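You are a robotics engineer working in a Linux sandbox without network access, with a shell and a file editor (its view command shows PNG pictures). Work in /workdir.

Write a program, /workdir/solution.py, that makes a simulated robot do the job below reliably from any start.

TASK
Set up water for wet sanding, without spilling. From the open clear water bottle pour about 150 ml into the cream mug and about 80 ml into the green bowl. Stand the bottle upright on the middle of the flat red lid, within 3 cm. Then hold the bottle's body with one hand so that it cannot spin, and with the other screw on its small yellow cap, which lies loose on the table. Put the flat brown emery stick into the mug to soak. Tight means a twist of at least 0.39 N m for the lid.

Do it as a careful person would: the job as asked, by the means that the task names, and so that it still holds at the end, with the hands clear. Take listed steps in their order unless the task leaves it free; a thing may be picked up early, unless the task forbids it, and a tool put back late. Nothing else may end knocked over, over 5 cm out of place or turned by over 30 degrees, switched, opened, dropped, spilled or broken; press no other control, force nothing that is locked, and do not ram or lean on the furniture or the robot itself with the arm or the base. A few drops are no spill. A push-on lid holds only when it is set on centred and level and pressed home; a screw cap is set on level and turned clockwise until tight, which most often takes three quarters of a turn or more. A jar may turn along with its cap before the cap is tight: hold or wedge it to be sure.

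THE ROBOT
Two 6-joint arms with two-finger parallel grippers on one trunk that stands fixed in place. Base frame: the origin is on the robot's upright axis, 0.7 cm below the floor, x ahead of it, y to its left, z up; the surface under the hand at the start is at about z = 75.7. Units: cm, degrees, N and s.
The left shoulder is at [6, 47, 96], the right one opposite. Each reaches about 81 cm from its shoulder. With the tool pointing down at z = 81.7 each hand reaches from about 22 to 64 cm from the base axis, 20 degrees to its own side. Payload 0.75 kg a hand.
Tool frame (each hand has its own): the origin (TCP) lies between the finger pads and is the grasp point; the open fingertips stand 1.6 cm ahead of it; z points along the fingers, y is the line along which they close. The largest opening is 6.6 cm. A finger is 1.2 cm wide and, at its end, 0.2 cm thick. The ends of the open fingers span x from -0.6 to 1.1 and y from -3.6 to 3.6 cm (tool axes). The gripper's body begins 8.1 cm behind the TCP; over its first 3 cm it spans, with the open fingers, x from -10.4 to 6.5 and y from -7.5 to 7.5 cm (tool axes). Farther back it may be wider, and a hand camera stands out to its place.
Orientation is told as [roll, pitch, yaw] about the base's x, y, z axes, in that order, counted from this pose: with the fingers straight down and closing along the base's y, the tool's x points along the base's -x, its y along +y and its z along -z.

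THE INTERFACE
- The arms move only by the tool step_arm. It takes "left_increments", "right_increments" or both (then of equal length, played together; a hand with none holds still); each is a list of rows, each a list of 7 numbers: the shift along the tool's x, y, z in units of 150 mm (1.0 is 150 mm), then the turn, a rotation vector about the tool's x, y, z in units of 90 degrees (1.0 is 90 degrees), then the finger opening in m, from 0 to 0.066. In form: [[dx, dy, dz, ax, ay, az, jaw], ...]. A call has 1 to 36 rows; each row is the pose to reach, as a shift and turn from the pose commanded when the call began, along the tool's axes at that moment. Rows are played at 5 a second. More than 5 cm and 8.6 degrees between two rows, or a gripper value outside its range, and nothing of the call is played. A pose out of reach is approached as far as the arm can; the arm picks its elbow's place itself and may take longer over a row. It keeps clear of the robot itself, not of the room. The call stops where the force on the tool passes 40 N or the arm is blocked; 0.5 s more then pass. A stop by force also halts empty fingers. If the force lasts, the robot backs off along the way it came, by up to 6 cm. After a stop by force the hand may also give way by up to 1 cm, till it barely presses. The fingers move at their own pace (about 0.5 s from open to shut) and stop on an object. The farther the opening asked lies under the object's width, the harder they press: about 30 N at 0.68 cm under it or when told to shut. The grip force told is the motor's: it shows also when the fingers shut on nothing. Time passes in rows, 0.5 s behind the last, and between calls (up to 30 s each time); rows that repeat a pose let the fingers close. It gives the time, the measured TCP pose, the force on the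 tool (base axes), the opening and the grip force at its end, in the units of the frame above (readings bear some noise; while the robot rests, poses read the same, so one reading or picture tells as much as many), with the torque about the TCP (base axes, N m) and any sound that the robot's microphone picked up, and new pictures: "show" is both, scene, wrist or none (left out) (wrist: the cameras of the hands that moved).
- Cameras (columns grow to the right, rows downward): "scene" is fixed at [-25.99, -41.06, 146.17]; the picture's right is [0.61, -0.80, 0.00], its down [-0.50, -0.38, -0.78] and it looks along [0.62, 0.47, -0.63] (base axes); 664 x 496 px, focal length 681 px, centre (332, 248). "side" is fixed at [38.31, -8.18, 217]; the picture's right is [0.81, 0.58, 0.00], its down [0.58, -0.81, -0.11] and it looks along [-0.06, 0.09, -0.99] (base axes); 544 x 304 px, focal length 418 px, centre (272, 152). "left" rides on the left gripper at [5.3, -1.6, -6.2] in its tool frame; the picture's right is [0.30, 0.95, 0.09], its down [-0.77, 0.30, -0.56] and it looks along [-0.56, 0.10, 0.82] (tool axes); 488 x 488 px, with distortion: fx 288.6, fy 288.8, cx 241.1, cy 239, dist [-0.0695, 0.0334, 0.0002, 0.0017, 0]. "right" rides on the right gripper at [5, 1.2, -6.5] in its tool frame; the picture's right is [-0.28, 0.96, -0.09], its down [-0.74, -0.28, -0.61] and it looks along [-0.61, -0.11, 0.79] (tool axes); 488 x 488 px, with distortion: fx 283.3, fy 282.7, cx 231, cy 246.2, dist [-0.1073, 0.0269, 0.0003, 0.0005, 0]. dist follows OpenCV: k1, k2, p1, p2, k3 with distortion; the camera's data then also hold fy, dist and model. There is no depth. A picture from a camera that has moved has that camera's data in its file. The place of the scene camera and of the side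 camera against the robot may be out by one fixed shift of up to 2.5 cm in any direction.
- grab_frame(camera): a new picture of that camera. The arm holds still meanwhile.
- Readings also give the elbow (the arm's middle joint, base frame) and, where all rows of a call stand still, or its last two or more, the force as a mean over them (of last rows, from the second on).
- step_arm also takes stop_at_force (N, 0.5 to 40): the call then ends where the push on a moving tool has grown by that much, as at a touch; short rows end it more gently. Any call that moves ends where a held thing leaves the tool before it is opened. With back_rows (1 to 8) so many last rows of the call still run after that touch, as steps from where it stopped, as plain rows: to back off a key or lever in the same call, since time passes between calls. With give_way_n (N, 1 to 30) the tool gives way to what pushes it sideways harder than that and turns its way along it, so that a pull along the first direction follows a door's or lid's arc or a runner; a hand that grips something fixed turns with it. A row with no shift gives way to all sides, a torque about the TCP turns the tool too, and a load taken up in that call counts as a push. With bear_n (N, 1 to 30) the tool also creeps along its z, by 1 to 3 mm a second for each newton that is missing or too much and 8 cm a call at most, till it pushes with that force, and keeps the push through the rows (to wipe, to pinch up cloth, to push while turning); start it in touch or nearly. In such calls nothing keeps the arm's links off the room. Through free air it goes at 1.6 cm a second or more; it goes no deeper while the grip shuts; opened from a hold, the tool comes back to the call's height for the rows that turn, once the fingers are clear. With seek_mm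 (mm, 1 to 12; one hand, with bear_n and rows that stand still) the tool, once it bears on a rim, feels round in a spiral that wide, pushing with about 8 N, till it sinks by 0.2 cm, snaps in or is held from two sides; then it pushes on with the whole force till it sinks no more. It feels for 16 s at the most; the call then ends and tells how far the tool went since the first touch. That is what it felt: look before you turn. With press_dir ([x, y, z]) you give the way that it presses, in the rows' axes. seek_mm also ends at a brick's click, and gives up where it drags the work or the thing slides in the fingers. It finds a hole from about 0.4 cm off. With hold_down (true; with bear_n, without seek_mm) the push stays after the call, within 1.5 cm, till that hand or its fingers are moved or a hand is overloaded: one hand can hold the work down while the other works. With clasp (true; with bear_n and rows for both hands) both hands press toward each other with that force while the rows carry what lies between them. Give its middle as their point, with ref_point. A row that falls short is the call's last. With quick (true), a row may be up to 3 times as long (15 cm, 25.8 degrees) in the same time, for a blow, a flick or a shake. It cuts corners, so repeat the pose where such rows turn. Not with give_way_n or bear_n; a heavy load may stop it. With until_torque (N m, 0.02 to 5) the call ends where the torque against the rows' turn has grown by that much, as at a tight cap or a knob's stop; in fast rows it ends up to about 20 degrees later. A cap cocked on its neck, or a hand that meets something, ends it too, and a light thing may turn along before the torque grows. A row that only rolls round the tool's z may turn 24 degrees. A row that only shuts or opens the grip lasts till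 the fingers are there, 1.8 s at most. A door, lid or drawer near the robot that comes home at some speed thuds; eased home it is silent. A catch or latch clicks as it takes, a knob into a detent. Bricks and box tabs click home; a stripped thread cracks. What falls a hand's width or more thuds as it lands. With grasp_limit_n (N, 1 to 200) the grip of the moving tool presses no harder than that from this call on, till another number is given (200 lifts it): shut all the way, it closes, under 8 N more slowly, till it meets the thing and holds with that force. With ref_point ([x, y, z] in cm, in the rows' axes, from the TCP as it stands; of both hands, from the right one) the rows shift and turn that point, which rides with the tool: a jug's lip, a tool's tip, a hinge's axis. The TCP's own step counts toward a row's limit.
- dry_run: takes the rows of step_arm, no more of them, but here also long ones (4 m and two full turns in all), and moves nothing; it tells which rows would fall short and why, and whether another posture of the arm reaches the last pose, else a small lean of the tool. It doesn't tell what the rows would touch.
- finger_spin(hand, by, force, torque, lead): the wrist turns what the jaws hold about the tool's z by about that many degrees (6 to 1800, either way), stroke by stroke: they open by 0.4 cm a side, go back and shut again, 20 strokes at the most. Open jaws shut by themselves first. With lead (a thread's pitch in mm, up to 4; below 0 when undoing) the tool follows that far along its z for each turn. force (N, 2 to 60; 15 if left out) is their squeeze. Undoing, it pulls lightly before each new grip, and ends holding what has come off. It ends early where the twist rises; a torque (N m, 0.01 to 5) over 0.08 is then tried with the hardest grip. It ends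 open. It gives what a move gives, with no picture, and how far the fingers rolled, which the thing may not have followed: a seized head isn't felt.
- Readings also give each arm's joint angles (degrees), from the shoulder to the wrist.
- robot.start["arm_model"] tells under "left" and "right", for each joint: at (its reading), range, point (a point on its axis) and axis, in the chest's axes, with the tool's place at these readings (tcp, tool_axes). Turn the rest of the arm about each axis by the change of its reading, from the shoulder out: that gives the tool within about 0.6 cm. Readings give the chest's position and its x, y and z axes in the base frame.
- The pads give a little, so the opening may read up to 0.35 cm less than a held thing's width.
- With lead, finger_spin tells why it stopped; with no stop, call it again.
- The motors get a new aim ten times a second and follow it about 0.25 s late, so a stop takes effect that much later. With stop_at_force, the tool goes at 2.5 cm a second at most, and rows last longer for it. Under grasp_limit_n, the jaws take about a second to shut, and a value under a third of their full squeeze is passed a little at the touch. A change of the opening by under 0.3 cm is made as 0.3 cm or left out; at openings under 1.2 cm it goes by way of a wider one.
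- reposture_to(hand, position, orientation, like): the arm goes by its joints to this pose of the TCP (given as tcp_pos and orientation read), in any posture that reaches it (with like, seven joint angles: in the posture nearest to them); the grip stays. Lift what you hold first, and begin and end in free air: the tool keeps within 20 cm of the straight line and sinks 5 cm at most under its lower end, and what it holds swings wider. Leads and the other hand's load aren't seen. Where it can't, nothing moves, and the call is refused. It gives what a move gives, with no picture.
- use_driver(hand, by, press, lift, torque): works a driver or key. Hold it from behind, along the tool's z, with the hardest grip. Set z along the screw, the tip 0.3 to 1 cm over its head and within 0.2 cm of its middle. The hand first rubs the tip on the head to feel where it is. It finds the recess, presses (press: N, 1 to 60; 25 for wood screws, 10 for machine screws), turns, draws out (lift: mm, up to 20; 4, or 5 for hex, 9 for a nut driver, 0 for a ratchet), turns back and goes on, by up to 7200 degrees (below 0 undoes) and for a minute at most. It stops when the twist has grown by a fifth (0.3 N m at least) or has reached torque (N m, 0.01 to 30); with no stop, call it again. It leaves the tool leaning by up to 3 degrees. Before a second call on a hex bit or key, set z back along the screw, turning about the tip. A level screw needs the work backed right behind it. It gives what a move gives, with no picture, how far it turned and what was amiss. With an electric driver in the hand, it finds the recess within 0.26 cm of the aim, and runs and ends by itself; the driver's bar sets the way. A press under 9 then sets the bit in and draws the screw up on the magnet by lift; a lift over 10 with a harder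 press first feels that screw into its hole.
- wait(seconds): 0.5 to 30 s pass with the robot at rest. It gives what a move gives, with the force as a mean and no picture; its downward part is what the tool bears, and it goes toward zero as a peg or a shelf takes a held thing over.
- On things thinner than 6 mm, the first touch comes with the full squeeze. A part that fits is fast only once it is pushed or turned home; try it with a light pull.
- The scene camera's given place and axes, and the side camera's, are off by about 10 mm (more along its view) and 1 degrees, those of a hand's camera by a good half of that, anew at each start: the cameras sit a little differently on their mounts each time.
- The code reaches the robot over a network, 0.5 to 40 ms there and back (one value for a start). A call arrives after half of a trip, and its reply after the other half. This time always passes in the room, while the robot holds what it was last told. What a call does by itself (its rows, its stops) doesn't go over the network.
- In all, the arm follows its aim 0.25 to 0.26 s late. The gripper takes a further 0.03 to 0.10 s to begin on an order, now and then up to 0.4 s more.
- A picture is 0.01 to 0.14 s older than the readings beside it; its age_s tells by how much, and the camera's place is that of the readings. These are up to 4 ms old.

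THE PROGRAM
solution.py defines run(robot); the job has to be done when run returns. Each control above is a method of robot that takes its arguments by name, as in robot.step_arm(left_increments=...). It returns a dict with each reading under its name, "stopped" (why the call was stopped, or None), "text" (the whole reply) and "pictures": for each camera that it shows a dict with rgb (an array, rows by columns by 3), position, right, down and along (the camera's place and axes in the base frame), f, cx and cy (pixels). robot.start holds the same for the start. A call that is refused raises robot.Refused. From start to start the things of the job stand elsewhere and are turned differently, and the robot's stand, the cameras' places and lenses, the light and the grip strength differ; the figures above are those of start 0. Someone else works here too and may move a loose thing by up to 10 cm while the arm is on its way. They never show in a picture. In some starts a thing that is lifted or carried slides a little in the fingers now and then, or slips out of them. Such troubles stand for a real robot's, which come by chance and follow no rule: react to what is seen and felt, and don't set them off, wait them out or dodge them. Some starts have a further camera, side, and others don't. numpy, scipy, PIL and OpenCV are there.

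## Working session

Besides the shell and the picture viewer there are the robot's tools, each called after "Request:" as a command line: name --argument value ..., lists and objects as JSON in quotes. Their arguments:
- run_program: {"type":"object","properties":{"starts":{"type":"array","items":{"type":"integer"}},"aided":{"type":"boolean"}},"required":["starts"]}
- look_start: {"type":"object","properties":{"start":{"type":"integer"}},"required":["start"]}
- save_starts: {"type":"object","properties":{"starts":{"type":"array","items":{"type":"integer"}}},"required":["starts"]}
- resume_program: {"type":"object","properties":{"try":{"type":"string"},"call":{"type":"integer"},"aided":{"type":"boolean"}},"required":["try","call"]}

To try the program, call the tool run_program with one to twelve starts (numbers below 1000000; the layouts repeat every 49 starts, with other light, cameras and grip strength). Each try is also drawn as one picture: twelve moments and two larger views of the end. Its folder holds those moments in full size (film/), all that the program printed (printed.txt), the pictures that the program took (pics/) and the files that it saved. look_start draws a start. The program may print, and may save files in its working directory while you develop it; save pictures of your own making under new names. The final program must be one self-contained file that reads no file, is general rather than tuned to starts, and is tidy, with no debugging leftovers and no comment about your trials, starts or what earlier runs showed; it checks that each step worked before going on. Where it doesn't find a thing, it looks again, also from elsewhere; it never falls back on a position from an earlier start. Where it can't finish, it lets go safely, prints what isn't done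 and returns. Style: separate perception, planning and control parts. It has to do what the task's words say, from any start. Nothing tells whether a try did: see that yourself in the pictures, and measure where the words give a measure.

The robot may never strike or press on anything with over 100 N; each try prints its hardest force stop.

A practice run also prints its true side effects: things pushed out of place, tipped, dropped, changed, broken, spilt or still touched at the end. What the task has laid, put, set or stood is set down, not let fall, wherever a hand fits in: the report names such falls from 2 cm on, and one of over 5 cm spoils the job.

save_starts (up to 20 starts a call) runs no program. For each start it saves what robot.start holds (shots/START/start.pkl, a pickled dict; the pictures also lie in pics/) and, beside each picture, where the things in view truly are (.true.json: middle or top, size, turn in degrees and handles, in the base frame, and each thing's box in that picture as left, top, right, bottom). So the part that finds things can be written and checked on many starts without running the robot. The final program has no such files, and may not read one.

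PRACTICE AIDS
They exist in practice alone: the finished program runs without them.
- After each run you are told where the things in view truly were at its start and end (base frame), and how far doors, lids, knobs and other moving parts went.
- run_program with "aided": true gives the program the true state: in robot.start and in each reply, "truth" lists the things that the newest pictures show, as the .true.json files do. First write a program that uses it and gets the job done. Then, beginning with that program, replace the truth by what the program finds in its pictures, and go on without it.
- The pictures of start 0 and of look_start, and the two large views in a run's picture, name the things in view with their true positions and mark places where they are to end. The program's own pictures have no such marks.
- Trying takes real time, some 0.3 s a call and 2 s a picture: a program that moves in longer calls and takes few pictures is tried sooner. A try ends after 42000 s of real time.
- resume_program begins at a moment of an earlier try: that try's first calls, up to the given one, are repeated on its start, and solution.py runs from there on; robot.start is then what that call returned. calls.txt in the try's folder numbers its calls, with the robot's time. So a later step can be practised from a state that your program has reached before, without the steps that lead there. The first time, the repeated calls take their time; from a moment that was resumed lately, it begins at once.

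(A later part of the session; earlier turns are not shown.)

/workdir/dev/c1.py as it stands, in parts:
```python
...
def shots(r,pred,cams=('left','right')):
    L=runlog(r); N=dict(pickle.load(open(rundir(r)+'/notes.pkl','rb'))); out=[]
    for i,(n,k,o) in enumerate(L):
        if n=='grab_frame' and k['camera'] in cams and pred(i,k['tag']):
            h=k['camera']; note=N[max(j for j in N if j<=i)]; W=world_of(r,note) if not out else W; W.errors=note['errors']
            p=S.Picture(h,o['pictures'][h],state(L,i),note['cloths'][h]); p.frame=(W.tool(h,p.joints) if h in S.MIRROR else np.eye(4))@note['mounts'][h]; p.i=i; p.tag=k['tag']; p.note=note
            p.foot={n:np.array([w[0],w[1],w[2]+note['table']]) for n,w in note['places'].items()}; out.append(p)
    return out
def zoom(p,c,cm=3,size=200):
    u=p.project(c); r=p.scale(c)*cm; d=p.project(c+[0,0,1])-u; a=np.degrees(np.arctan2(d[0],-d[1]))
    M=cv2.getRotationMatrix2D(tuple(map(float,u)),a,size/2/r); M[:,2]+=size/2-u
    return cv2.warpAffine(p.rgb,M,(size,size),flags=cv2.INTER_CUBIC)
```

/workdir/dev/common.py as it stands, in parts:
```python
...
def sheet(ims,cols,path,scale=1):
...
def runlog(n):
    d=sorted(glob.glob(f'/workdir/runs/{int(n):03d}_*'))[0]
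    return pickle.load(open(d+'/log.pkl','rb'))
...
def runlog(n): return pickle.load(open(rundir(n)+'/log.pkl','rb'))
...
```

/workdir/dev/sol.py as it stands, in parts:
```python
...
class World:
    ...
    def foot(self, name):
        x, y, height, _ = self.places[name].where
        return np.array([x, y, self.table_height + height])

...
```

```bash
cd /workdir/dev; cat harness.py lg.sh c1.py rp.py common.py ed.py mk.sh mq.sh; cat f0.py; ls ../runs/020_start153 | head -20
```

```text
# ================================================================ DEV HARNESS
import pickle,time,traceback,functools
np.set_printoptions(suppress=True,precision=2,linewidth=200)
class Spy:
    def __init__(s,robot):
        s.r=robot; s.start=robot.start; s.Refused=robot.Refused; s.log=[('start',{},robot.start)]; s.truth={}; s.stack=[]; s.upd(robot.start); s.clock=0; s.notes=[]
    def upd(s,o):
        s.clock=o.get('clock',getattr(s,'__dict__').get('clock',0))
        for t in o.get('truth') or []:
            n=t['name']
            if n=='lid': n='cap' if t['size'][0]<6 else 'lid'
            n={'water bottle':'bottle','emery stick':'stick'}.get(n,n)
            if n=='bowl' and n in s.truth and norm(np.subtract(t['centre'],s.truth[n]['centre']))>11: continue
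            s.truth[n]=t
    def __getattr__(s,name):
        def f(**k):
            t=time.time(); o=getattr(s.r,name)(**k); s.log.append((name,dict(k,tag='/'.join(s.stack),real=time.time()-t),o)); s.upd(o)
            if o.get('stopped'): say('STOP',o['stopped'][:200])
            ex=[l for l in o.get('text','').split('\n') if not l.startswith(('left_','right_','clock','chest','stopped','left joints','right joints','stops so far')) and l.strip()]
            if name!='grab_frame' and ex and not all(l.startswith(('played','all ','waited')) for l in ex): say('TEXT',name,ex)
            return o
        return f
BAD=[]
def say(*a):
    if 'RAISED' in a and not SPY.stack: BAD.append(f'{len(SPY.log)-1}{a[0]}{a[2][6:60]}')
    print(f'[{len(SPY.log)-1} t={SPY.clock:.0f}]'+' '*len(SPY.stack),*a)
def true_foot(n):
    t=SPY.truth.get(n)
    if not t: return np.full(3,np.nan)
    c=np.array([*t['centre'][:2],t['foot_top_z'][0]])
    return c-1.9*turn(EZ,t['yaw'])@EX if n=='mug' else c
def short(v):
    if isinstance(v,Plan): return f'Plan({v.cost:.1f} {v.side} #{v.index} {v.joints[-1].round() if v.side else ""})'
    if isinstance(v,Limb): return v.side
    if isinstance(v,(str,int,bool,np.bool_)) or v is None: return str(v)
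    if isinstance(v,float): return f'{v:.2f}'
    if isinstance(v,tuple): return '('+','.join(map(short,v))+')'
    if isinstance(v,np.ndarray): return str(v[:3,3].round(1) if v.shape==(4,4) else v.round(1) if v.size<7 else '#')
    return '.'
def trace(cls,name,after=None,before=True):
    g=getattr(cls,name,None)
    if g is None: return
    @functools.wraps(g)
    def f(self,*a,**k):
        d=f"{getattr(self,'side','')[:1]} {name}({', '.join(map(short,a))})"
        if before: say(d)
        SPY.stack.append(name+''.join(':'+x for x in a if isinstance(x,str))); t=time.process_time()
        try: r=g(self,*a,**k)
        except Exception as e:
            SPY.stack.pop(); say(d,'RAISED',repr(e)[:150]); raise
        SPY.stack.pop(); t=time.process_time()-t
        if after or r is not None: say(d,'->',short(r),after(self,*a) if after else '',f'cpu {t:.1f}' if t>1 else '')
        return r
    setattr(cls,name,f)
def arm_state(a): return f"q={a.joints.round()} F={a.reading('wrist_force')} jaw={a.opening} {a.reading('finger_force')}"
def world_state(j,*a):
    W=j.world; new=list(W.newest.values()); out=[]
    for n in W.places:
        s=''.join(f'{s.picture.source[:2]}{s.cover*10:.0f}' for s in W.places[n].sightings if s.picture in new)
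        out.append(f"{n} {(W.foot(n)-true_foot(n) if SPY.truth else W.foot(n)).round(1)} {s}")
    SPY.notes.append((len(SPY.log)-1,dict(errors=W.errors.copy(),table=W.table_height,places={n:m.where.copy() for n,m in W.places.items()},frames={k:p.frame.copy() for k,p in W.newest.items()},cloths=dict(W.cloths),mounts={k:W.mount(k) for k in W.mounts},grips={k:(a.load,a.grip) for k,a in j.arms.items()},tools={k:a.tool for k,a in j.arms.items()},handles=dict(W.handles))))
    if a and isinstance(a[0],Limb): out.append(f'slack {small_vector(W.arm_errors(a[0].side)[2])}')
    return '; '.join(out)
trace(Arm,'travel',lambda s,g:f'dq={(s.joints-g).round(1)} '+arm_state(s),False)
trace(Arm,'line',lambda s,*T:f'err={s.tool[:3,3]-T[-1][:3,3]} {turn_of(s.tool[:3,:3]@T[-1][:3,:3].T).round(1)} '+arm_state(s),False)
trace(Arm,'set_jaw',lambda s,*T:arm_state(s),False)
for n_ in ('survey','glance','find'): trace(Worker,n_,world_state,n_!='glance')
for n_ in ('reach','let_go','pick_up','set_down','take','bring'): trace(Worker,n_)
for n_ in ('make_room','stand_bottle','set_cap','screw_cap','soak_stick'): trace(Job,n_)
trace(Job,'tip',lambda s,*a:' '.join(READ)+str(READ.clear() or ''),False)
READ=[]; _read=Gauge.read
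def gread(s,p):
    r=_read(s,p); READ.append(f"{SPY.truth.get('bottle',{}).get('tilt','')}:{r:.0f}"); return r
Gauge.read=gread
trace(Worker,'recover')
trace(Job,'stroke',lambda s,a,*r:arm_state(a),False)
trace(Worker,'grasp',lambda s,a,n:f'grip {a.grip[:3,3]}',False)
trace(Job,'pour',lambda s,v:f'POURED {s.poured[v]:.0f}'+str(READ.clear() or ''))
def dump():
    pickle.dump(SPY.log,open('log.pkl','wb')); pickle.dump(SPY.notes,open('notes.pkl','wb'))
def save_world(j,name):
    W=copy.copy(j.world); W.marks=[]; W.fingers=[]; W.slack={}; W.newest={}; W.places={n:Mark(n,m.where) for n,m in W.places.items()}
    pickle.dump({k:v for k,v in vars(W).items() if k not in('kinematics','places')}|{'places':{n:m.where for n,m in W.places.items()}},open(name,'wb'))
JOB=[]; _init=Job.__init__
def jinit(s,r): _init(s,r); JOB.append(s)
Job.__init__=jinit
real_run=globals().get('run')
def main(robot): real_run(robot)
def run(robot):
    global SPY
    SPY=Spy(robot); t=time.time()
    try: main(SPY)
    except Exception: print(traceback.format_exc())
    dump(); print('REAL',round(time.time()-t),'CPU',round(time.process_time()),'SIM',SPY.clock); print(' '*2600,BAD[:5],[round(float(v)) for v in JOB[0].poured.values()])
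# lg.sh run from to : compact log
awk -v a=$2 -v b=$3 '{n=substr($1,2)+0; if(n>=a&&n<=b)print}' /workdir/runs/0${1%_*}_start${1#*_}/printed.txt | sed -E 's/ t=[0-9]+\] +/]/; s/-> None //; s/ +/ /g; s/\. / /g; s/\.\]/]/g; s/\[ /[/g; s/slack.*//; s/dq=\[[^]]*\]//; s/(lid|bowl|mug|stick|cap) \[[^]]*\] [a-z0-9]*;? ?//g; s/Plan\(([0-9.]+ [a-z]+ #[0-9]+) \[[^]]*\]/(\1/' | grep -vE "${4:-zzz}" | cut -c1-190
from w1 import *
def shots(r,pred,cams=('left','right')):
    L=runlog(r); N=dict(pickle.load(open(rundir(r)+'/notes.pkl','rb'))); out=[]
    for i,(n,k,o) in enumerate(L):
        if n=='grab_frame' and k['camera'] in cams and pred(i,k['tag']):
            h=k['camera']; note=N[max(j for j in N if j<=i)]; W=world_of(r,note) if not out else W; W.errors=note['errors']
            p=S.Picture(h,o['pictures'][h],state(L,i),note['cloths'][h]); p.frame=(W.tool(h,p.joints) if h in S.MIRROR else np.eye(4))@note['mounts'][h]; p.i=i; p.tag=k['tag']; p.note=note
            p.foot={n:np.array([w[0],w[1],w[2]+note['table']]) for n,w in note['places'].items()}; out.append(p)
    return out
def zoom(p,c,cm=3,size=200):
    u=p.project(c); r=p.scale(c)*cm; d=p.project(c+[0,0,1])-u; a=np.degrees(np.arctan2(d[0],-d[1]))
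    M=cv2.getRotationMatrix2D(tuple(map(float,u)),a,size/2/r); M[:,2]+=size/2-u
    return cv2.warpAffine(p.rgb,M,(size,size),flags=cv2.INTER_CUBIC)
from common import *
import importlib,warnings; warnings.simplefilter('ignore')
class End(BaseException): pass
class Replay:
    class Refused(Exception): pass
    def __init__(s,r,upto): s.L=runlog(r); s.start=s.L[0][2]; s.i=0; s.upto=upto
    def __getattr__(s,name):
        def f(**k):
            s.i+=1
            if s.i>s.upto: raise End
            assert s.L[s.i][0]==name,(s.i,name); return s.L[s.i][2]
        return f
def replay(r,upto,mod):
    S=importlib.import_module(mod); J=[]; init=S.Job.__init__
    def grab(s,robot): init(s,robot); J.append(s)
    S.Job.__init__=grab
    try: S.run(Replay(r,upto))
    except End: pass
    S.Job.__init__=init; return J[0]
def port(j):
    "the same state under the present code"
    import sol as S
    W=S.World({h:S.Kinematics(h,j.link.robot.start) for h in S.MIRROR})
    for k in 'mounts cloths errors table handles free_spots clutter'.split(): setattr(W,k,getattr(j.world,k))
    for n,m in j.world.places.items(): W.put(n,*m.where)
    A={h:S.Limb(h,W).supposing(joints=a.joints,opening=a.opening).hold(a.load,a.grip) for h,a in j.arms.items()}
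    for h in A: A[h].other=A[S.OTHER[h]]
    return W,A
import pickle, json, glob, numpy as np, cv2
def load(s):
    st=pickle.load(open(f'/workdir/shots/{s}/start.pkl','rb'))
    tr={}
    other={}
    for f in glob.glob(f'/workdir/shots/{s}/pics/*.true.json'):
        for t in json.load(open(f))['things']:
            n=t['name']
            if n=='lid': n='cap' if t['size'][0]<6 else 'lid'
            n={'water bottle':'bottle','emery stick':'stick'}.get(n,n)
            if n=='bowl' and n in tr and tr[n]['centre'][0]<t['centre'][0]-3: continue
            if n in('cap','lid','bottle','stick','mug','bowl'): tr[n]=t
            else: other[(n,tuple(t['centre']))]=t
    return st,tr,list(other.values())
def sheet(ims,cols,path,scale=1):
    h=max(i.shape[0] for i in ims); w=max(i.shape[1] for i in ims)
    rows=(len(ims)+cols-1)//cols
    S=np.zeros((rows*h,cols*w,3),np.uint8)
    for k,i in enumerate(ims):
        if i.ndim==2: i=np.dstack([i]*3)
        S[k//cols*h:k//cols*h+i.shape[0],k%cols*w:k%cols*w+i.shape[1]]=i
    if scale!=1: S=cv2.resize(S,None,fx=scale,fy=scale,interpolation=cv2.INTER_AREA if scale<1 else cv2.INTER_CUBIC)
    cv2.imwrite(path,S[:,:,::-1])
def runlog(n):
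    d=sorted(glob.glob(f'/workdir/runs/{int(n):03d}_*'))[0]
    return pickle.load(open(d+'/log.pkl','rb'))
def pics(L,cams=None,tags=None):
    out=[]
    for i,(n,k,o) in enumerate(L):
        for c,p in (o.get('pictures') or {}).items():
            if (cams is None or c in cams) and (tags is None or k.get('tag') in tags or i in tags): out.append((i,k.get('tag'),c,p))
    return out
def lab(im,t):
    im=np.ascontiguousarray(im).copy(); cv2.putText(im,t,(3,14),0,.5,(0,0,0),3); cv2.putText(im,t,(3,14),0,.5,(255,255,0),1); return im
def truth(o):
    T={}
    for t in o.get('truth') or []:
        n=t['name']
        if n=='lid': n='cap' if t['size'][0]<6 else 'lid'
        T[{'water bottle':'bottle','emery stick':'stick'}.get(n,n)]=t
    return T
from scipy.spatial.transform import Rotation as Rot
from scipy.optimize import least_squares
np.set_printoptions(suppress=True,precision=2,linewidth=200)
class Cam:
    def __init__(s,p):
        s.p=np.array(p['position'],float); s.R=Rot.from_matrix(np.array([p['right'],p['down'],p['along']]).T).as_matrix()
        s.f=np.array([p['f'],p.get('fy',p['f'])]); s.c=np.array([p['cx'],p['cy']]); s.d=np.array(p.get('dist',np.zeros(5)),float); s.rgb=p['rgb']
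    def moved(s,x):
        import copy; c=copy.copy(s); c.p=s.p+x[:3]; c.R=Rot.from_rotvec(x[3:6],degrees=True).as_matrix()@s.R; return c
    def proj(s,P):
        Q=(np.asarray(P,float)-s.p)@s.R; x=Q[...,0]/Q[...,2]; y=Q[...,1]/Q[...,2]; r=x*x+y*y; k1,k2,p1,p2,k3=s.d
        g=1+k1*r+k2*r*r+k3*r**3
        return np.stack([x*g+2*p1*x*y+p2*(r+2*x*x),y*g+p1*(r+2*y*y)+2*p2*x*y],-1)*s.f+s.c
    def ray(s,uv):
        K=np.array([[s.f[0],0,s.c[0]],[0,s.f[1],s.c[1]],[0,0,1]])
        n=cv2.undistortPoints(np.asarray(uv,float).reshape(-1,1,2),K,s.d).reshape(-1,2)
        d=np.c_[n,np.ones(len(n))]@s.R.T; return d/np.linalg.norm(d,axis=1)[:,None]
def corners(t):
    c=np.array(t['centre']); c[2]=np.mean(t['foot_top_z']); S=np.array([[a,b,d] for a in(-1,1) for b in(-1,1) for d in (-1,1)])*np.array(t['size'])/2
    return c+S@Rot.from_euler('z',t['yaw'],degrees=True).as_matrix().T
def circle(c,r,n=60,R=np.eye(3)):
    a=np.linspace(0,2*np.pi,n,endpoint=False); return np.asarray(c)+np.c_[r*np.cos(a),r*np.sin(a),0*a]@R.T
def truecam(s,c):
    st=pickle.load(open(f'/workdir/shots/{s}/start.pkl','rb')); C=Cam(st['pictures'][c]); H,W=C.rgb.shape[:2]
    T=[t for t in json.load(open(f'/workdir/shots/{s}/pics/000_{c}.true.json'))['things'] if 'box' in t and t.get('tilt')==0]
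    def res(x):
        r=[]
        for t in T:
            u=C.moved(x).proj(corners(t)); b=np.r_[u.min(0),u.max(0)]; B=np.array(t['box'])
            ok=(B>0)&(B<np.array([W,H,W,H])-1); r+=list((b-B)[ok])
        return np.r_[r,x*0.1]
    f=least_squares(res,np.zeros(6),loss='soft_l1')
    return C,f.x,np.sqrt(np.mean(f.fun**2)),len(f.fun)-6
def mugc(t):
    a=np.radians(t['yaw']); return np.array(t['centre'][:2])-1.9*np.array([np.cos(a),np.sin(a)])
def rrect(a,b,r,n=12):
    P=[]
    for k,(sx,sy) in enumerate([(1,1),(-1,1),(-1,-1),(1,-1)]):
        t=np.linspace(0,np.pi/2,n)+k*np.pi/2; P.append(np.c_[sx*(a-r)+r*np.cos(t),sy*(b-r)+r*np.sin(t),0*t])
    return np.vstack(P)
def curves(t):
    n=t['name']; c=np.array(t['centre']); z0,z1=t['foot_top_z']; R=Rot.from_euler('z',t['yaw'],degrees=True).as_matrix()
    at=lambda z:np.array([c[0],c[1],z])
    if n=='water bottle': return [circle(at(z0),2.8),circle(at(z0+6.5),3.2),circle(at(z0+12.3),3.2),circle(at(z0+19.6),1.6),circle(at(z1),1.3)]
    if n=='mug':
        m=mugc(t); return [circle([*m,z0],3.8),circle([*m,z1],3.9),np.array([at(z0+5.5)+R@[5.8,.5,0],at(z0+5.5)+R@[5.8,-.5,0]])]
    if n=='bowl': return [circle(at(z1),6.2),circle(at(z0),3.5)]
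    if n=='lid' and t['size'][0]<6: return [circle(at(z0),1.6),circle(at(z1),1.6)]
    if n=='lid': return [at(z)+rrect(8.5,4.9,2.5)@R.T for z in (z0,z1)]
    if n=='emery stick': return [at(z)+rrect(8,.9,.01)@R.T for z in (z0,z1)]
    return [corners0(t)]
corners0=corners
def corners(t):
    P=np.vstack(curves(t)); lo,hi=P.min(0),P.max(0)
    return np.array([[a,b,d] for a in(lo[0],hi[0]) for b in(lo[1],hi[1]) for d in (lo[2],hi[2])])
def draw(im,C,cs,col=(0,255,255),k=1,closed=True):
    for P in cs:
        if ((P-C.p)@C.R[:,2]).min()<1: continue
        u=(C.proj(P)+0.5)*k-0.5
        if np.abs(u).max()<5000: cv2.polylines(im,[np.round(u*16).astype(np.int32)],closed,col,1,cv2.LINE_AA,4)
    return im
def up(im,k): return cv2.resize(im,None,fx=k,fy=k,interpolation=cv2.INTER_CUBIC)
def rundir(n):
    n=str(n); a,_,b=n.partition('_')
    return sorted(glob.glob(f'/workdir/runs/{int(a):03d}_start{b or "*"}*' if not b else f'/workdir/runs/{int(a):03d}_start{b}'))[0]
def runlog(n): return pickle.load(open(rundir(n)+'/log.pkl','rb'))
from xlib import rpy2R
def toolcam(o,h,p=None):
    C=Cam(p or o['pictures'][h]); R=rpy2R(o[h+'_orientation']); t=np.array(o[h+'_tcp_pos'])
    C.p=R.T@(C.p-t); C.R=R.T@C.R; return C
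def state(L,i):
    while 'left_tcp_pos' not in L[i][2]: i-=1
    return L[i][2]
class F:
    def __init__(s,n):
        import glob; s.p=glob.glob(f'/workdir/src/{n}*')[0]; s.s=open(s.p).read()
    def __enter__(s): return s
    def __exit__(s,t,*a):
        if t is None: open(s.p,'w').write(s.s)
    def __call__(s,a,b,n=1):
        assert s.s.count(a)>=1,('missing',a)
        assert n==0 or s.s.count(a)==n,('count',s.s.count(a),a)
        s.s=s.s.replace(a,b)
    def span(s,a,z,b):
        i=s.s.index(a); j=s.s.index(z,i+1) if z else len(s.s); s.s=s.s[:i]+b+s.s[j:]
#!/bin/sh
cat /workdir/src/*.py > /workdir/dev/sol.py
[ -n "$1" ] && cat /workdir/dev/sol.py /workdir/dev/harness.py /workdir/dev/$1.py > /workdir/solution.py
exit 0
Q=1 python3 mock.py "$@" 2>&1 | grep -v '^ *$' | sed 's/<run_path>.Failed//; s/ pics [0-9]*//' | cut -c1-700

calls.txt
film
film.png
log.pkl
notes.pkl
pics
printed.txt
solution.py
```

```bash
cd /workdir/dev; head -c 1500 f5.py; echo ------; head -c 1500 f6.py; echo -----; grep -l "open(" f*.py t*.py | head; sh lg.sh 20_153 195 260 | head -60
```

```text
def tip(self,arm,vessel,at):
    W=self.world; t0=LIP_WAYS[vessel][0,0]; a,b={'mug':(71,85),'bowl':(79,90)}[vessel]
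    arm.line(at(t0)); self.glance(arm.other,vessel,False)
    arm.line(*at(np.linspace(t0,a,6)),pace=1.2)
    for t in np.arange(a+1,b+.1,1):
        arm.play(arm.follow(at([t])),False); self.pictures(arm.other.side); say('tilt',t,angle_between(arm.held[:3,2],EZ),SPY.truth['bottle'].get('tilt'))
    arm.play(arm.follow(at(np.linspace(b-4,t0,8)))); self.glance(arm.other,vessel,False); self.glance(arm,vessel,False)
    arm.call('wait',seconds=2); self.glance(arm.other,vessel,False)
Job.tip=tip
------

def closeups(j,arm,v):
    SPY.stack.append('closeup:'+v); seen=[]
    for el in (86,68,50,38):
        p=plan_view(arm,j.world.foot(v)+BLOCKS[v][3]*EZ,(15,18,22,28),(el,el-4),arm.other,v,seen)
        if p.side and p.cost<14:
            try: arm.travel(p.joints[0]); arm.call('wait',seconds=.7); seen.append(arm.joints); j.glance(arm,v,False)
            except Failed: pass
    SPY.stack.pop()
def main(robot):
    j=Job(robot); j.attempt(j.survey); j.attempt(j.make_room)
    for v in ('mug','bowl'):
        a=min(j.arms.values(),key=lambda a:norm(a.kinematics.shoulder-j.world.foot(v))); a.other.park(); closeups(j,a,v)
    for v in ('mug','bowl')[::-1 if j.world.foot('mug')[1]>20 else 1]: j.attempt(partial(j.pour,v))
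    j.attempt(j.stand_bottle)
    for v in ('mug','bowl'):
        a=min(j.arms.values(),key=lambda a:norm(a.kinematics.shoulder-j.world.foot(v))); a.other.park(); closeups(j,a,v)
    for s in (j.set_cap,j.screw_cap,j.stand_bottle,j.soak_stick): j.attempt(s)
    j.retire()
-----
f2.py
fing.py
fing2.py
fing3.py
t3.py
t7.py
t8.py
[195]pour(bowl) POURED 74 cpu 5.5
[195]stand_bottle()
[195]bring(bottle, ., lid)
[195]take(bottle, .)
[195]take(bottle, .) -> (left,(0.6 left #17)) 
[196]r travel([10 -35 115 -4.2 39.9 -79 ])  q=[10 -35 115 -5 40 -78] F=[9.6, 1.8, 6.2] jaw=6.59 0.1 
[197]l travel([49.8 27.4 105.4 -73 -54.1 45.3])  q=[50 28 106 -73 -54 44] F=[10.2, -14.0, -9.0] jaw=5.62 17.7 
[200]glance(left, lid) -> False bottle [44.8 0.8 75.6] ; 
[200]find(lid)
[201]r travel([63.8 -12.1 131.1 -18.2 36.2 -101.5])  q=[64 -12 131 -18 36 -101] F=[0.0, 1.8, 6.7] jaw=6.59 0.0 
[204]find(lid) bottle [44.8 0.8 75.6] ; 
[204]bring(bottle, ., lid) -> (left,(0.6 left #17)) 
[204]set_down(left, (0.6 left #17))
[205]r travel([10 -35 115 -18.5 35.9 -101.2])  q=[10 -35 116 -19 36 -101] F=[1.4, 2.0, -7.4] jaw=6.59 0.1 
[206]l travel([55.7 33.2 94.6 -72 -48.2 49.8])  q=[56 34 95 -72 -48 49] F=[-9.3, 15.3, 2.9] jaw=5.62 17.8 
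[207]l line([28.5 -9.3 89 ]) err=[0.12 0.02 0.09] [0.1 0 -0.1] q=[56 39 94 -72 -46 46] F=[-8.5, 15.0, 5.6] jaw=5.62 17.9 
[208]l line([28.5 -9.3 87 ]) err=[-0.02 -0.32 1.12] [-1.1 0.2 0.4] q=[56 40 94 -68 -47 43] F=[-5.1, 9.7, 11.1] jaw=5.62 18.1 
[208]let_go(left)
[209]l set_jaw(6.60) q=[56 40 94 -68 -47 43] F=[0.7, -3.8, -1.6] jaw=6.59 0.1 
[210]l line([28.5 -9.4 95.2]) err=[-0 -0.02 -0.79] [0.7 0.6 0.2] q=[56 33 94 -77 -44 55] F=[0.9, -1.2, -9.7] jaw=6.59 0.1 
[211]l line([29.5 -3.5 95 ]) err=[-0.05 -0.06 -0.07] [-0.1 0.1 -0.3] q=[50 26 104 -77 -51 50] F=[9.4, -14.1, -6.9] jaw=6.59 0.0 
[214]glance(left, bottle) -> True bottle [29 -8.7 77.9] le6sc6; 
[214]set_cap()
[214]bring(cap, ., bottle)
[214]take(cap, .)
[214]pick_up(cap, (6.4 left #1))
[214]reach(left, cap, (6.4 left #1), 4.60)
[215]l set_jaw(4.60, 1) q=[50 26 104 -77 -51 49] F=[11.1, -11.2, -7.7] jaw=4.54 0.1 
[216]l travel([42.6 34.7 87.2 37.7 61.1 73.9])  q=[42 34 88 38 61 74] F=[-13.6, 12.2, 2.1] jaw=4.54 0.1 
[219]glance(left, cap) -> True bottle [29.1 -8.7 78 ] sc10si8; 
[220]l line([32.1 4 79.9]) err=[-0.07 -0.09 -0.07] [-0 0 0] q=[47 41 87 41 54 72] F=[-10.0, 12.9, 5.5] jaw=4.54 0.1 
[221]glance(left, cap) -> True bottle [29.1 -8.7 78 ] sc10si8; 
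[222]l line([32.1 4 79.9]) err=[0.02 -0.12 -0.06] [-0.2 -0.1 -0.2] q=[47 41 87 41 54 72] F=[-3.0, 1.4, -6.2] jaw=4.54 0.1 
[223]l line([31.1 2.7 77.4]) err=[0.05 -0.03 0.08] [-0.1 -0 0.3] q=[48 44 87 43 51 72] F=[-10.9, 12.5, 4.3] jaw=4.54 0.0 
[223]reach(left, cap, (6.4 left #1), 4.60) -> True 
[224]l set_jaw(0, 5) q=[48 44 86 43 51 72] F=[-8.3, 10.1, 5.1] jaw=3.1 12.6 
[224]grasp(left, cap) grip [0.59 0 1.94] 
[225]l line([31.2 2.6 84.5]) err=[-0.21 0.11 -0.27] [0.3 0.4 -0.2] q=[49 36 86 39 58 79] F=[1.8, -2.7, -7.9] jaw=3.1 12.9 
[225]take(cap, .) -> (left,(0.8 left #9)) 
[226]l travel([60.3 15.5 84.9 24.4 41.5 137.1])  q=[60 16 84 24 42 137] F=[11.6, -18.2, 1.9] jaw=3.1 12.4 
[229]glance(left, bottle) -> True bottle [29 -8.7 77.9] le5sc9si7; 
[229]bring(cap, ., bottle) -> (left,(0.8 left #9)) cpu 1.1
[230]l line([29 -8 102.6]) err=[0.06 0.16 0.2 ] [-0 0 0.1] q=[63 26 66 17 54 147] F=[-10.0, 20.3, -6.3] jaw=3.1 12.7 
[231]l line([29 -8.1 102.3]) err=[0.03 -0.03 0.2 ] [-0.2 -0.1 0.1] q=[63 28 64 16 56 149] F=[-9.7, 20.7, -6.9] jaw=3.1 12.4 
[232]l line([29 -8.1 101.6]) err=[0.05 -0.1 0.26] [-0.4 -0.2 0.4] q=[63 28 65 16 55 149] F=[2.2, -2.8, 6.4] jaw=3.1 12.2 
[233]l line([29 -8.1 100.1]) err=[-0.05 -0.25 0.65] [-1 -0.3 -0.1] q=[63 28 67 17 52 147] F=[6.0, -10.0, 13.7] jaw=3.1 12.6 
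[233]let_go(left, (0.8 left #9))
[234]l set_jaw(4.60) q=[63 28 67 17 52 147] F=[-3.9, 6.9, -3.7] jaw=4.61 0.2 
[235]l line([28.9 -8.2 102.8]) err=[-0.08 -0.22 -0.2 ] [0.4 -0 -0.4] q=[63 27 66 17 53 147] F=[6.3, -15.8, -1.8] jaw=4.61 0.0 
[236]l line([28.9 -4 103.4]) err=[-0.07 0.15 -0.33] [0.2 0.3 0.1] q=[60 15 86 26 39 136] F=[10.1, -18.2, 1.7] jaw=4.61 0.0 
[237]screw_cap()
[237]reach(left, bottle, (2.6 left #24), 6.60)
[238]l set_jaw(6.60, 1) q=[60 15 87 26 40 136] F=[3.2, -6.4, -4.6] jaw=6.59 0.0 
[240]l travel([43.3 44.1 83.8 -83.2 -81.6 52.9])  q=[43 44 84 -84 -82 53] F=[2.4, -2.8, 4.7] jaw=6.59 0.1 
[243]glance(left, bottle) -> True bottle [29.1 -8.6 78 ] le6sc9si8; 
[244]l line([29.1 -8.6 95 ]) err=[-0.02 0.07 -0.03] [-0 -0.5 -0.1] q=[50 46 79 -80 -76 54] F=[-11.4, 15.4, 4.2] jaw=6.59 0.1 
[245]glance(left, bottle) -> True bottle [29 -8.7 77.9] le6; 
[246]l line([29 -8.7 94.9]) err=[0.05 -0.01 0.15] [-0.2 0 0.3] q=[50 47 79 -79 -76 54] F=[-5.8, 9.8, 5.4] jaw=6.59 0.0 
[247]l line([29 -8.7 88.5]) err=[-0.14 -0.03 -0.07] [0.2 0.1 -0.1] q=[50 55 77 -78 -77 48] F=[-12.5, 13.5, 7.5] jaw=6.59 0.0 
[247]reach(left, bottle, (2.6 left #24), 6.60) -> True 
```

```bash
cd /workdir/dev; sh lg.sh 20_143 40 80 | head -70
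```

```text
[40]r line([27.7 5.6 78.9]) err=[-0.01 0.02 -0.05] [0.1 -0.1 0.1] q=[62 46 73 21 47 -62] F=[10.9, 20.4, -8.3] jaw=4.61 0.0 
[41]r line([27.4 6.6 76.1]) err=[-0.06 0.04 0.46] [0.3 0.1 -0.1] q=[63 50 71 21 45 -62] F=[-7.6, -17.1, 5.4] jaw=4.61 0.1 
[42]r line([27.4 6.6 76.1]) err=[-0.01 -0.02 -0.04] [0 0 -0.2] q=[63 51 71 21 45 -62] F=[-6.4, -15.5, 6.2] jaw=4.61 0.0 
[42]reach(right, cap, (19.4 right #4), 4.60) -> True 
[43]r set_jaw(0, 5) q=[64 51 70 21 45 -62] F=[-10.7, -19.1, 5.2] jaw=3.07 14.2 
[43]grasp(right, cap) grip [-0.23 0 1.82] 
[44]r line([27.3 6.7 83.1]) err=[-0.17 -0.17 -0.55] [-0.6 0 0.5] q=[64 44 69 18 53 -58] F=[-1.2, -0.6, -9.3] jaw=3.07 14.4 
[44]take(cap, .) -> (right,(10.8 right #43)) 
[44]set_down(right, (10.8 right #43))
[45]r travel([49.9 45.5 74.9 10.9 40.2 -29.3])  q=[50 45 74 11 41 -29] F=[1.4, 1.9, 5.0] jaw=3.07 14.8 
[46]r line([41.9 -0.2 77.3]) err=[0.08 0.02 0.15] [0.3 -0.1 -0.1] q=[50 49 72 11 40 -29] F=[-12.1, -15.3, 4.6] jaw=3.07 14.8 
[47]r line([41.9 -0.2 76 ]) err=[0.09 0.1 0.13] [0.3 -0.2 -0.2] q=[50 50 71 11 38 -29] F=[-8.3, -8.8, 5.3] jaw=3.07 14.4 
[47]let_go(right)
[48]r set_jaw(4.60) q=[50 50 71 11 38 -29] F=[-8.1, -10.0, 5.0] jaw=4.58 0.1 
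[49]r line([41.6 -1.1 78.9]) err=[-0.17 -0.03 -0.37] [-0.1 0.2 0.2] q=[50 46 75 11 40 -29] F=[12.6, 15.6, -9.1] jaw=4.58 0.0 
[50]r line([40.9 -3 84.6]) err=[0.06 -0.03 -0.15] [-0.2 0.2 0.1] q=[49 37 80 11 44 -29] F=[14.3, 16.4, -6.6] jaw=4.58 0.0 
[50]pour(mug)
[50]bring(bottle, ., mug)
[50]take(bottle, .)
[50]pick_up(bottle, (3.4 right #0))
[50]reach(right, bottle, (3.4 right #0), 6.60)
[51]r set_jaw(6.60, 1) q=[49 37 80 11 44 -29] F=[15.7, 18.1, -5.4] jaw=6.58 0.1 
[52]r travel([55.2 36.5 95.8 -28.4 -31.3 19.2])  q=[55 36 96 -27 -31 18] F=[2.4, 2.5, 6.9] jaw=6.58 0.1 
[55]glance(right, bottle) -> True bottle [40.4 13.8 74.4] ri9sc8; 
[56]r line([40.4 13.8 91.4]) err=[-0.06 -0.11 0.08] [-0.5 -0.5 0 ] q=[57 45 78 -36 -22 28] F=[-9.6, -17.9, 4.6] jaw=6.58 0.2 
[57]glance(right, bottle) -> True bottle [40.3 13.8 74.3] ri8; 
[58]r line([40.3 13.8 91.3]) err=[0.05 0.01 0.03] [-0 0.4 -0 ] q=[57 46 77 -36 -22 29] F=[-10.0, -15.3, 5.8] jaw=6.58 0.1 
[59]r line([40.3 13.8 84.3]) err=[-0.15 0.15 0.04] [-0.2 0.1 0.3] q=[57 54 76 -28 -28 20] F=[-9.6, -15.1, 8.8] jaw=6.58 0.0 
[60]r line([40.3 13.8 84.3]) err=[0.18 0.04 0.18] [0.4 -0.4 -0.2] q=[57 54 76 -27 -29 18] F=[1.7, 3.4, 3.8] jaw=6.58 0.0 
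[61]r line([40.3 13.8 84.3]) err=[0.2 -0.12 -0.1 ] [-0.2 -0.1 0.1] q=[57 54 76 -28 -28 20] F=[5.1, 9.7, -8.8] jaw=6.58 0.1 
[62]r line([40.3 13.8 84.3]) err=[0.06 -0.02 -0.09] [-0.1 -0 -0.2] q=[57 54 76 -27 -28 19] F=[11.6, 17.6, -9.4] jaw=6.58 0.0 
[62]reach(right, bottle, (3.4 right #0), 6.60) -> True 
[63]r set_jaw(0, 5) q=[57 54 76 -26 -29 18] F=[12.3, 17.6, -2.9] jaw=5.59 17.0 
[63]grasp(right, bottle) grip [-0.02 0 9.93] 
[64]STOP stopped in row 5 (right hand): the force on the tool passed its limit at 40 N (the readings are from after the stop); the commanded pose is now the measured one
[64]r line([40.3 13.8 91.2]) RAISED Stopped('stopped in row 5 (right hand): the force on the tool passed its limit at 40 N (the readings are from after the stop); the commanded pose is n
[64]pick_up(bottle, (3.4 right #0)) RAISED Stopped('stopped in row 5 (right hand): the force on the tool passed its limit at 40 N (the readings are from after the stop); the commanded pose i
[64]take(bottle, .) RAISED Stopped('stopped in row 5 (right hand): the force on the tool passed its limit at 40 N (the readings are from after the stop); the commanded pose is n
[64]bring(bottle, ., mug) RAISED Stopped('stopped in row 5 (right hand): the force on the tool passed its limit at 40 N (the readings are from after the stop); the commanded pose is n
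[64]pour(mug) RAISED Stopped('stopped in row 5 (right hand): the force on the tool passed its limit at 40 N (the readings are from after the stop); the commanded pose is n
[64]recover()
[64]pour(mug)
[64]bring(bottle, ., mug)
[64]take(bottle, .)
[64]take(bottle, .) -> (right,(2.9 right #291)) 
[65]STOP stopped in row 4 (right hand): the force on the tool passed its limit at 40 N (the readings are from after the stop); the commanded pose is now the measured one
[66]STOP stopped in row 4 (right hand): the force on the tool passed its limit at 40 N (the readings are from after the stop); the commanded pose is now the measured one
[67]STOP stopped in row 4 (right hand): the force on the tool passed its limit at 40 N (the readings are from after the stop); the commanded pose is now the measured one
[68]STOP stopped in row 5 (right hand): the force on the tool passed its limit at 40 N (the readings are from after the stop); the commanded pose is now the measured one
[68]r travel([63.5 47.8 82.6 -0.8 -24.7 -55.6]) RAISED Failed('the right arm is held up on its way')
[68]bring(bottle, ., mug) RAISED Failed('the right arm is held up on its way')
[68]pour(mug) RAISED Failed('the right arm is held up on its way')
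[68]recover()
[68]pour(mug)
[68]bring(bottle, ., mug)
[68]take(bottle, .)
[68]take(bottle, .) -> (right,(2.9 right #291)) 
[69]STOP stopped in row 4 (right hand): the force on the tool passed its limit at 40 N (the readings are from after the stop); the commanded pose is now the measured one
[70]STOP stopped in row 4 (right hand): the force on the tool passed its limit at 40 N (the readings are from after the stop); the commanded pose is now the measured one
[71]STOP stopped in row 5 (right hand): the force on the tool passed its limit at 40 N (the readings are from after the stop); the commanded pose is now the measured one
[72]STOP stopped in row 5 (right hand): the force on the tool passed its limit at 40 N (the readings are from after the stop); the commanded pose is now the measured one
[72]r travel([63.5 47.8 82.6 -0.8 -24.7 -55.6]) RAISED Failed('the right arm is held up on its way')
[72]bring(bottle, ., mug) RAISED Failed('the right arm is held up on its way')
[72]pour(mug) RAISED Failed('the right arm is held up on its way')
[72]recover()
[72]pour(mug)
[72]bring(bottle, ., mug)
[72]take(bottle, .)
[72]take(bottle, .) -> (right,(2.9 right #291)) 
[73]STOP stopped in row 4 (right hand): the force on the tool passed its limit at 40 N (the readings are from after the stop); the commanded pose is now the measured one
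```

```bash
cd /workdir/dev; python3 - <<'EOF'
from common import *
L=runlog('20_143')
for i in list(range(59,70))+[85,86,87,88,89]:
    if i>=len(L): break
    n,k,o=L[i]
    if n!='step_arm': continue
    print(i,o['clock'],np.array(o['right_joint angles']),o['right_tcp_pos'],o['right_wrist_force'],o['right_torque'],o['right_opening'],len(k.get('right_increments',[])))
print(L[64][2]['text'][:900])
print(np.array(L[64][1]['right_increments'])*[15,15,15,90,90,90,1])
print(np.array(L[65][1]['right_increments'])[:6]*[15,15,15,90,90,90,1])
EOF
```

```text
59 140.8 [ 57.1  54.3   0.   75.5 -28.  -28.3  19.9] [40.22, 13.96, 84.67] [-9.6, -15.1, 8.8] [-0.53, 0.06, -0.1] 6.58 17
60 142.1 [ 56.9  54.4   0.   75.5 -26.7 -28.9  18.5] [40.44, 13.9, 84.77] [1.7, 3.4, 3.8] [-0.1, 0.01, 0.04] 6.58 4
61 143.4 [ 56.7  54.4   0.   75.6 -28.1 -28.5  19.7] [40.48, 13.72, 84.47] [5.1, 9.7, -8.8] [0.36, -0.06, 0.11] 6.58 4
62 144.7 [ 57.   54.4   0.   75.7 -26.7 -28.5  18.7] [40.35, 13.83, 84.52] [11.6, 17.6, -9.4] [-0.46, 0.1, -0.12] 6.58 4
63 147.0 [ 57.1  54.4   0.   75.9 -26.  -28.9  18.2] [40.34, 13.79, 84.52] [12.3, 17.6, -2.9] [-0.5, 0.09, -0.13] 5.59 5
64 148.4 [ 57.2  53.    0.   77.2 -27.3 -26.9  19.5] [39.98, 13.46, 84.52] [-4.9, -9.0, 2.4] [0.02, -0.08, 0.07] 5.59 10
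65 151.9 [ 57.2  52.9   0.   77.3 -27.4 -26.4  19.5] [40.01, 13.41, 84.53] [-0.9, -3.3, -0.2] [0.22, -0.11, 0.17] 5.59 18
66 153.2 [ 57.2  52.8   0.   77.6 -27.4 -27.   19.4] [39.94, 13.32, 84.53] [-1.7, -5.4, 0.2] [0.41, -0.13, 0.16] 5.59 26
67 154.5 [ 57.2  52.5   0.   77.8 -27.6 -26.3  19.6] [39.96, 13.21, 84.52] [-1.8, -2.9, -0.9] [0.45, -0.1, 0.12] 5.59 23
68 155.9 [ 57.2  52.5   0.   77.9 -27.8 -26.4  19.8] [39.94, 13.21, 84.52] [-3.6, -5.7, -0.2] [0.44, -0.12, 0.12] 5.59 24
69 159.3 [ 57.3  52.4   0.   78.  -27.4 -26.4  19.4] [39.87, 13.23, 84.52] [-0.6, -3.9, 0.5] [0.42, -0.16, 0.21] 5.59 15
85 185.5 [ 57.1  49.9   0.   82.6 -24.  -26.8  16.5] [39.58, 11.77, 84.52] [-6.8, -10.8, 1.2] [0.45, -0.1, 0.08] 5.59 26
86 187.2 [ 57.1  49.8   0.   82.9 -24.3 -27.1  16.6] [39.55, 11.69, 84.54] [-3.4, -5.1, 0.8] [0.43, -0.09, 0.06] 5.59 34
87 188.7 [ 57.   49.7   0.   83.  -24.6 -27.1  16.8] [39.54, 11.64, 84.54] [-2.3, -2.4, -0.4] [0.2, -0.1, -0.01] 5.59 30
88 190.4 [ 57.   49.6   0.   83.1 -24.7 -27.   16.9] [39.59, 11.58, 84.52] [-1.9, -2.3, 1.5] [-0.05, -0.01, -0.13] 5.59 33
clock: 148.4
left_tcp_pos: [39.94, 39.95, 118.59]
left_orientation: [58.9, -11.7, -96.4]
left_wrist_force: [-0.8, -1.1, 1.2]
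left_torque: [0.01, 0.36, 0.01]
left_opening: 6.6
left_finger_force: 0.0
left_joint angles: [10.2, -34.7, 0.0, 115.8, 4.3, 39.5, -81.3]
left_elbow: [-5.99, 49.09, 124.09]
right_tcp_pos: [39.98, 13.46, 84.52]
right_orientation: [-6.2, -74.3, 76.1]
right_wrist_force: [-4.9, -9.0, 2.4]
right_torque: [0.02, -0.08, 0.07]
right_opening: 5.59
right_finger_force: 16.8
right_joint angles: [57.2, 53.0, 0.0, 77.2, -27.3, -26.9, 19.5]
right_elbow: [20.89, -23.8, 109.3]
right joints allow a turn about the tool's z of: [150.0, -190.0]
chest position: [-0.0, 0.01, 96.02]
chest axes: [[1.0, 0.0, -0.0001], [0.0, 1.0, 0.0], [0.0001, 0.0, 1.0]]
stops so far: 1, the hardest at 40 N
stopped in row 5 (right hand): the force on the tool passed its limit at 40 N (the readings are from aft
[[-2.03 -0.06 -0.27  0.25 -1.64 -0.18  0.  ]
 [-2.5  -0.09 -0.44  0.28 -1.14 -0.18  0.  ]
 [-3.46 -0.11 -0.7   0.26 -1.14 -0.18  0.  ]
 [-4.42 -0.13 -0.96  0.23 -1.13 -0.18  0.  ]
 [-5.38 -0.14 -1.22  0.2  -1.13 -0.17  0.  ]
 [-6.35 -0.16 -1.48  0.17 -1.12 -0.17  0.  ]
 [-7.31 -0.18 -1.74  0.13 -1.12 -0.17  0.  ]
 [-7.96 -0.19 -1.91  0.11 -1.13 -0.17  0.  ]
 [-8.29 -0.19 -1.99  0.1  -1.13 -0.17  0.  ]
 [-8.29 -0.19 -1.99  0.1  -1.13 -0.17  0.  ]]
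[[ -2.72  -0.09  -0.38   0.1   -1.89  -0.42   0.  ]
 [ -5.41  -0.17  -0.86   0.2   -3.79  -0.85   0.  ]
 [ -6.69  -0.15  -1.23   0.05  -4.04  -0.84   0.  ]
 [ -8.58  -0.13  -1.83  -0.1   -4.41  -0.83   0.  ]
 [-10.45  -0.13  -2.5   -0.15  -4.78  -0.85   0.  ]
 [-12.26  -0.45  -3.27   0.15  -5.15  -0.82   0.  ]]
```

View /workdir/runs/020_start143/film.png

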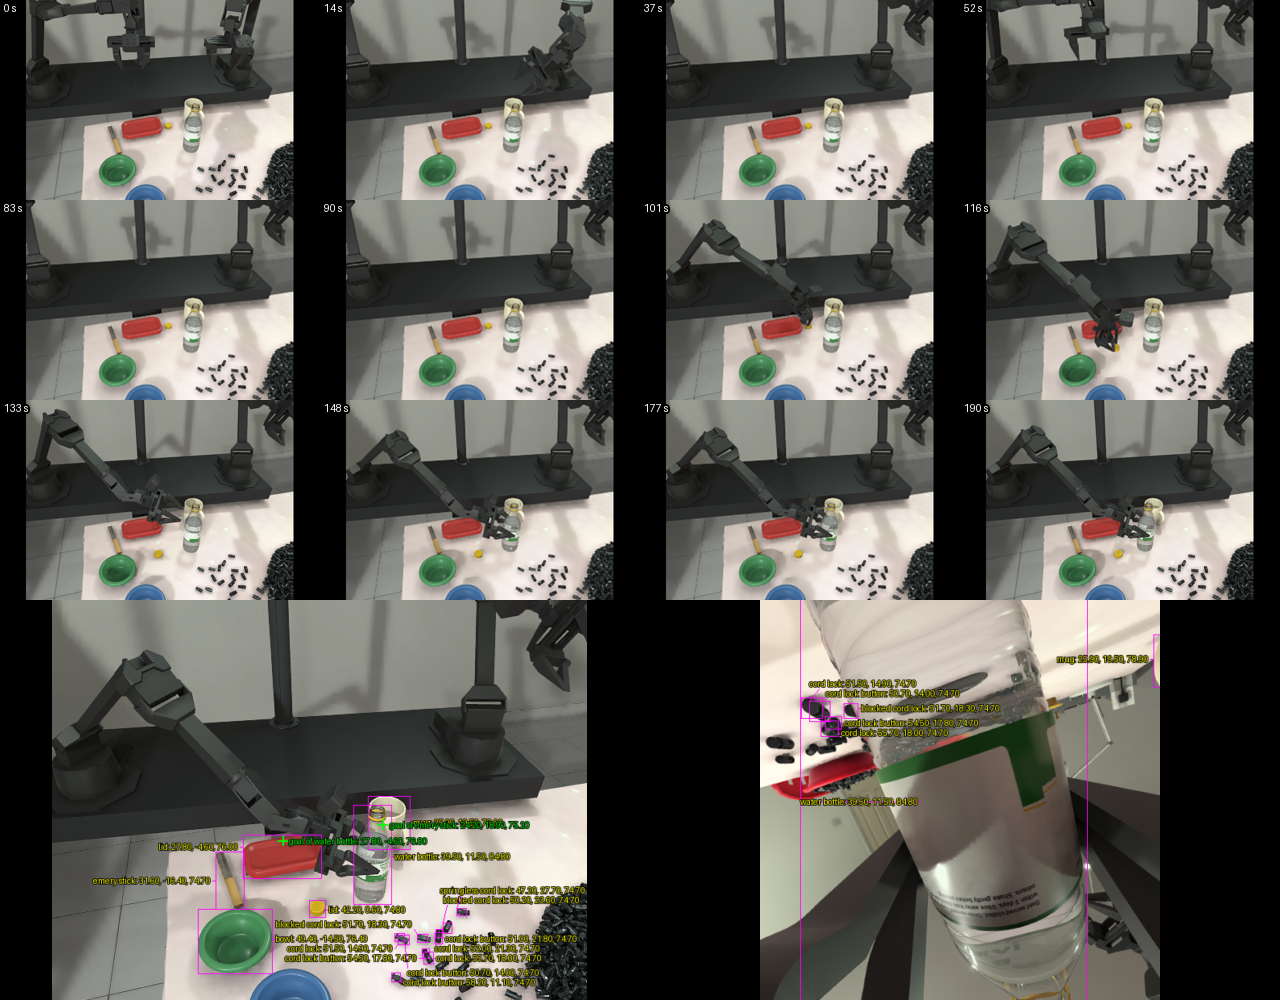

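```bash
cd /workdir/dev; sh lg.sh 20_168 205 228 'take\(' | head -40; python3 - <<'EOF'
from c1 import *
P=shots('20_168',lambda i,t:208<=i<=226,('left','right','scene'))
print([(p.i,p.source) for p in P])
sheet([lab(p.rgb if p.source!='scene' else zoom(p,p.foot['lid']+[0,0,8],22,488),f'{p.i} {p.source}') for p in P[:6]],3,'/tmp/a.png',0.8)
EOF
```

```text
[205]r travel([10 -35 115 55.7 40 97.5])  q=[10 -35 115 56 40 98] F=[9.3, 3.0, 9.0] jaw=6.59 0.0 
[206]l travel([54.5 14.9 129.4 -29.7 -37.9 15.3])  q=[54 15 129 -30 -37 15] F=[9.7, -11.2, -10.3] jaw=5.34 18.1 
[209]glance(left, lid) -> False bottle [43.3 -1.9 75.1] ; 
[209]find(lid)
[210]r travel([45 2 119.8 40.6 33.4 129.5])  q=[45 2 120 40 33 130] F=[2.7, -0.1, 7.0] jaw=6.59 0.0 
[213]find(lid) bottle [43.3 -1.9 75.1] ; 
[213]bring(bottle, ., lid) -> (left,(0.6 left #20)) 
[213]set_down(left, (0.6 left #20))
[214]r travel([10 -35 115 40.4 32.8 129.7])  q=[10 -34 115 40 33 130] F=[1.4, 3.2, -8.5] jaw=6.59 0.1 
[215]l travel([57.3 22.2 116.1 -29 -31.8 17.2])  q=[57 22 116 -29 -32 18] F=[-6.5, 13.9, 3.4] jaw=5.34 17.2 
[216]l line([32 -2.2 87.3]) err=[-0.07 -0.15 0.19] [0 -0 -0] q=[58 33 116 -23 -42 10] F=[-6.0, 11.3, 8.1] jaw=5.34 18.2 
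[217]l line([32 -2.2 87.3]) err=[0.07 -0.17 0.29] [-0.8 -0.2 0 ] q=[57 33 116 -23 -42 10] F=[1.5, -1.5, 7.4] jaw=5.34 17.7 
[218]l line([32 -2.2 87.3]) err=[-0.01 -0.13 0.19] [0.2 -0.2 -0.3] q=[57 33 116 -24 -41 10] F=[4.9, -11.0, -12.9] jaw=5.34 17.6 
[219]l line([32 -2.2 87.3]) err=[0.02 0.02 0.19] [-0.3 -0.4 0.1] q=[57 33 116 -23 -42 10] F=[0.3, -1.5, 9.0] jaw=5.34 18.1 
[220]l line([32 -2.2 85.3]) err=[0.26 -0.58 2.19] [-2.8 -1.3 -0.1] q=[57 35 115 -23 -46 9] F=[-8.0, 10.7, 20.7] jaw=5.31 17.3 
[220]let_go(left)
[221]l set_jaw(6.60) q=[57 36 115 -22 -44 9] F=[0.0, 1.7, 5.4] jaw=6.59 0.1 
[222]l line([32 -2.4 95.5]) err=[0.01 0.11 -1.13] [1 0.9 0.1] q=[57 23 116 -27 -35 15] F=[2.9, -3.2, -7.6] jaw=6.59 0.2 
[223]l line([30.2 3.3 95.2]) err=[0.05 -0.05 -0.18] [0.4 0.3 -0.1] q=[54 15 129 -29 -41 14] F=[7.0, -13.2, -9.4] jaw=6.59 0.1 
[226]glance(left, bottle) -> True bottle [32.6 -5.9 77 ] le6; 
[226]stand_bottle() RAISED Failed("the bottle stands off the lid's middle")
[226]recover()
[226]stand_bottle()
[226]bring(bottle, ., lid)
[226]pick_up(bottle, (0.2 left #0))
[226]reach(left, bottle, (0.2 left #0), 6.60)
[227]l travel([58.6 19.6 122.1 -21.5 -34.8 10 ])  q=[58 19 122 -21 -35 10] F=[-5.3, 13.5, 3.1] jaw=6.59 0.1 
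[(208, 'scene'), (211, 'right'), (212, 'scene'), (224, 'left'), (225, 'scene')]
```

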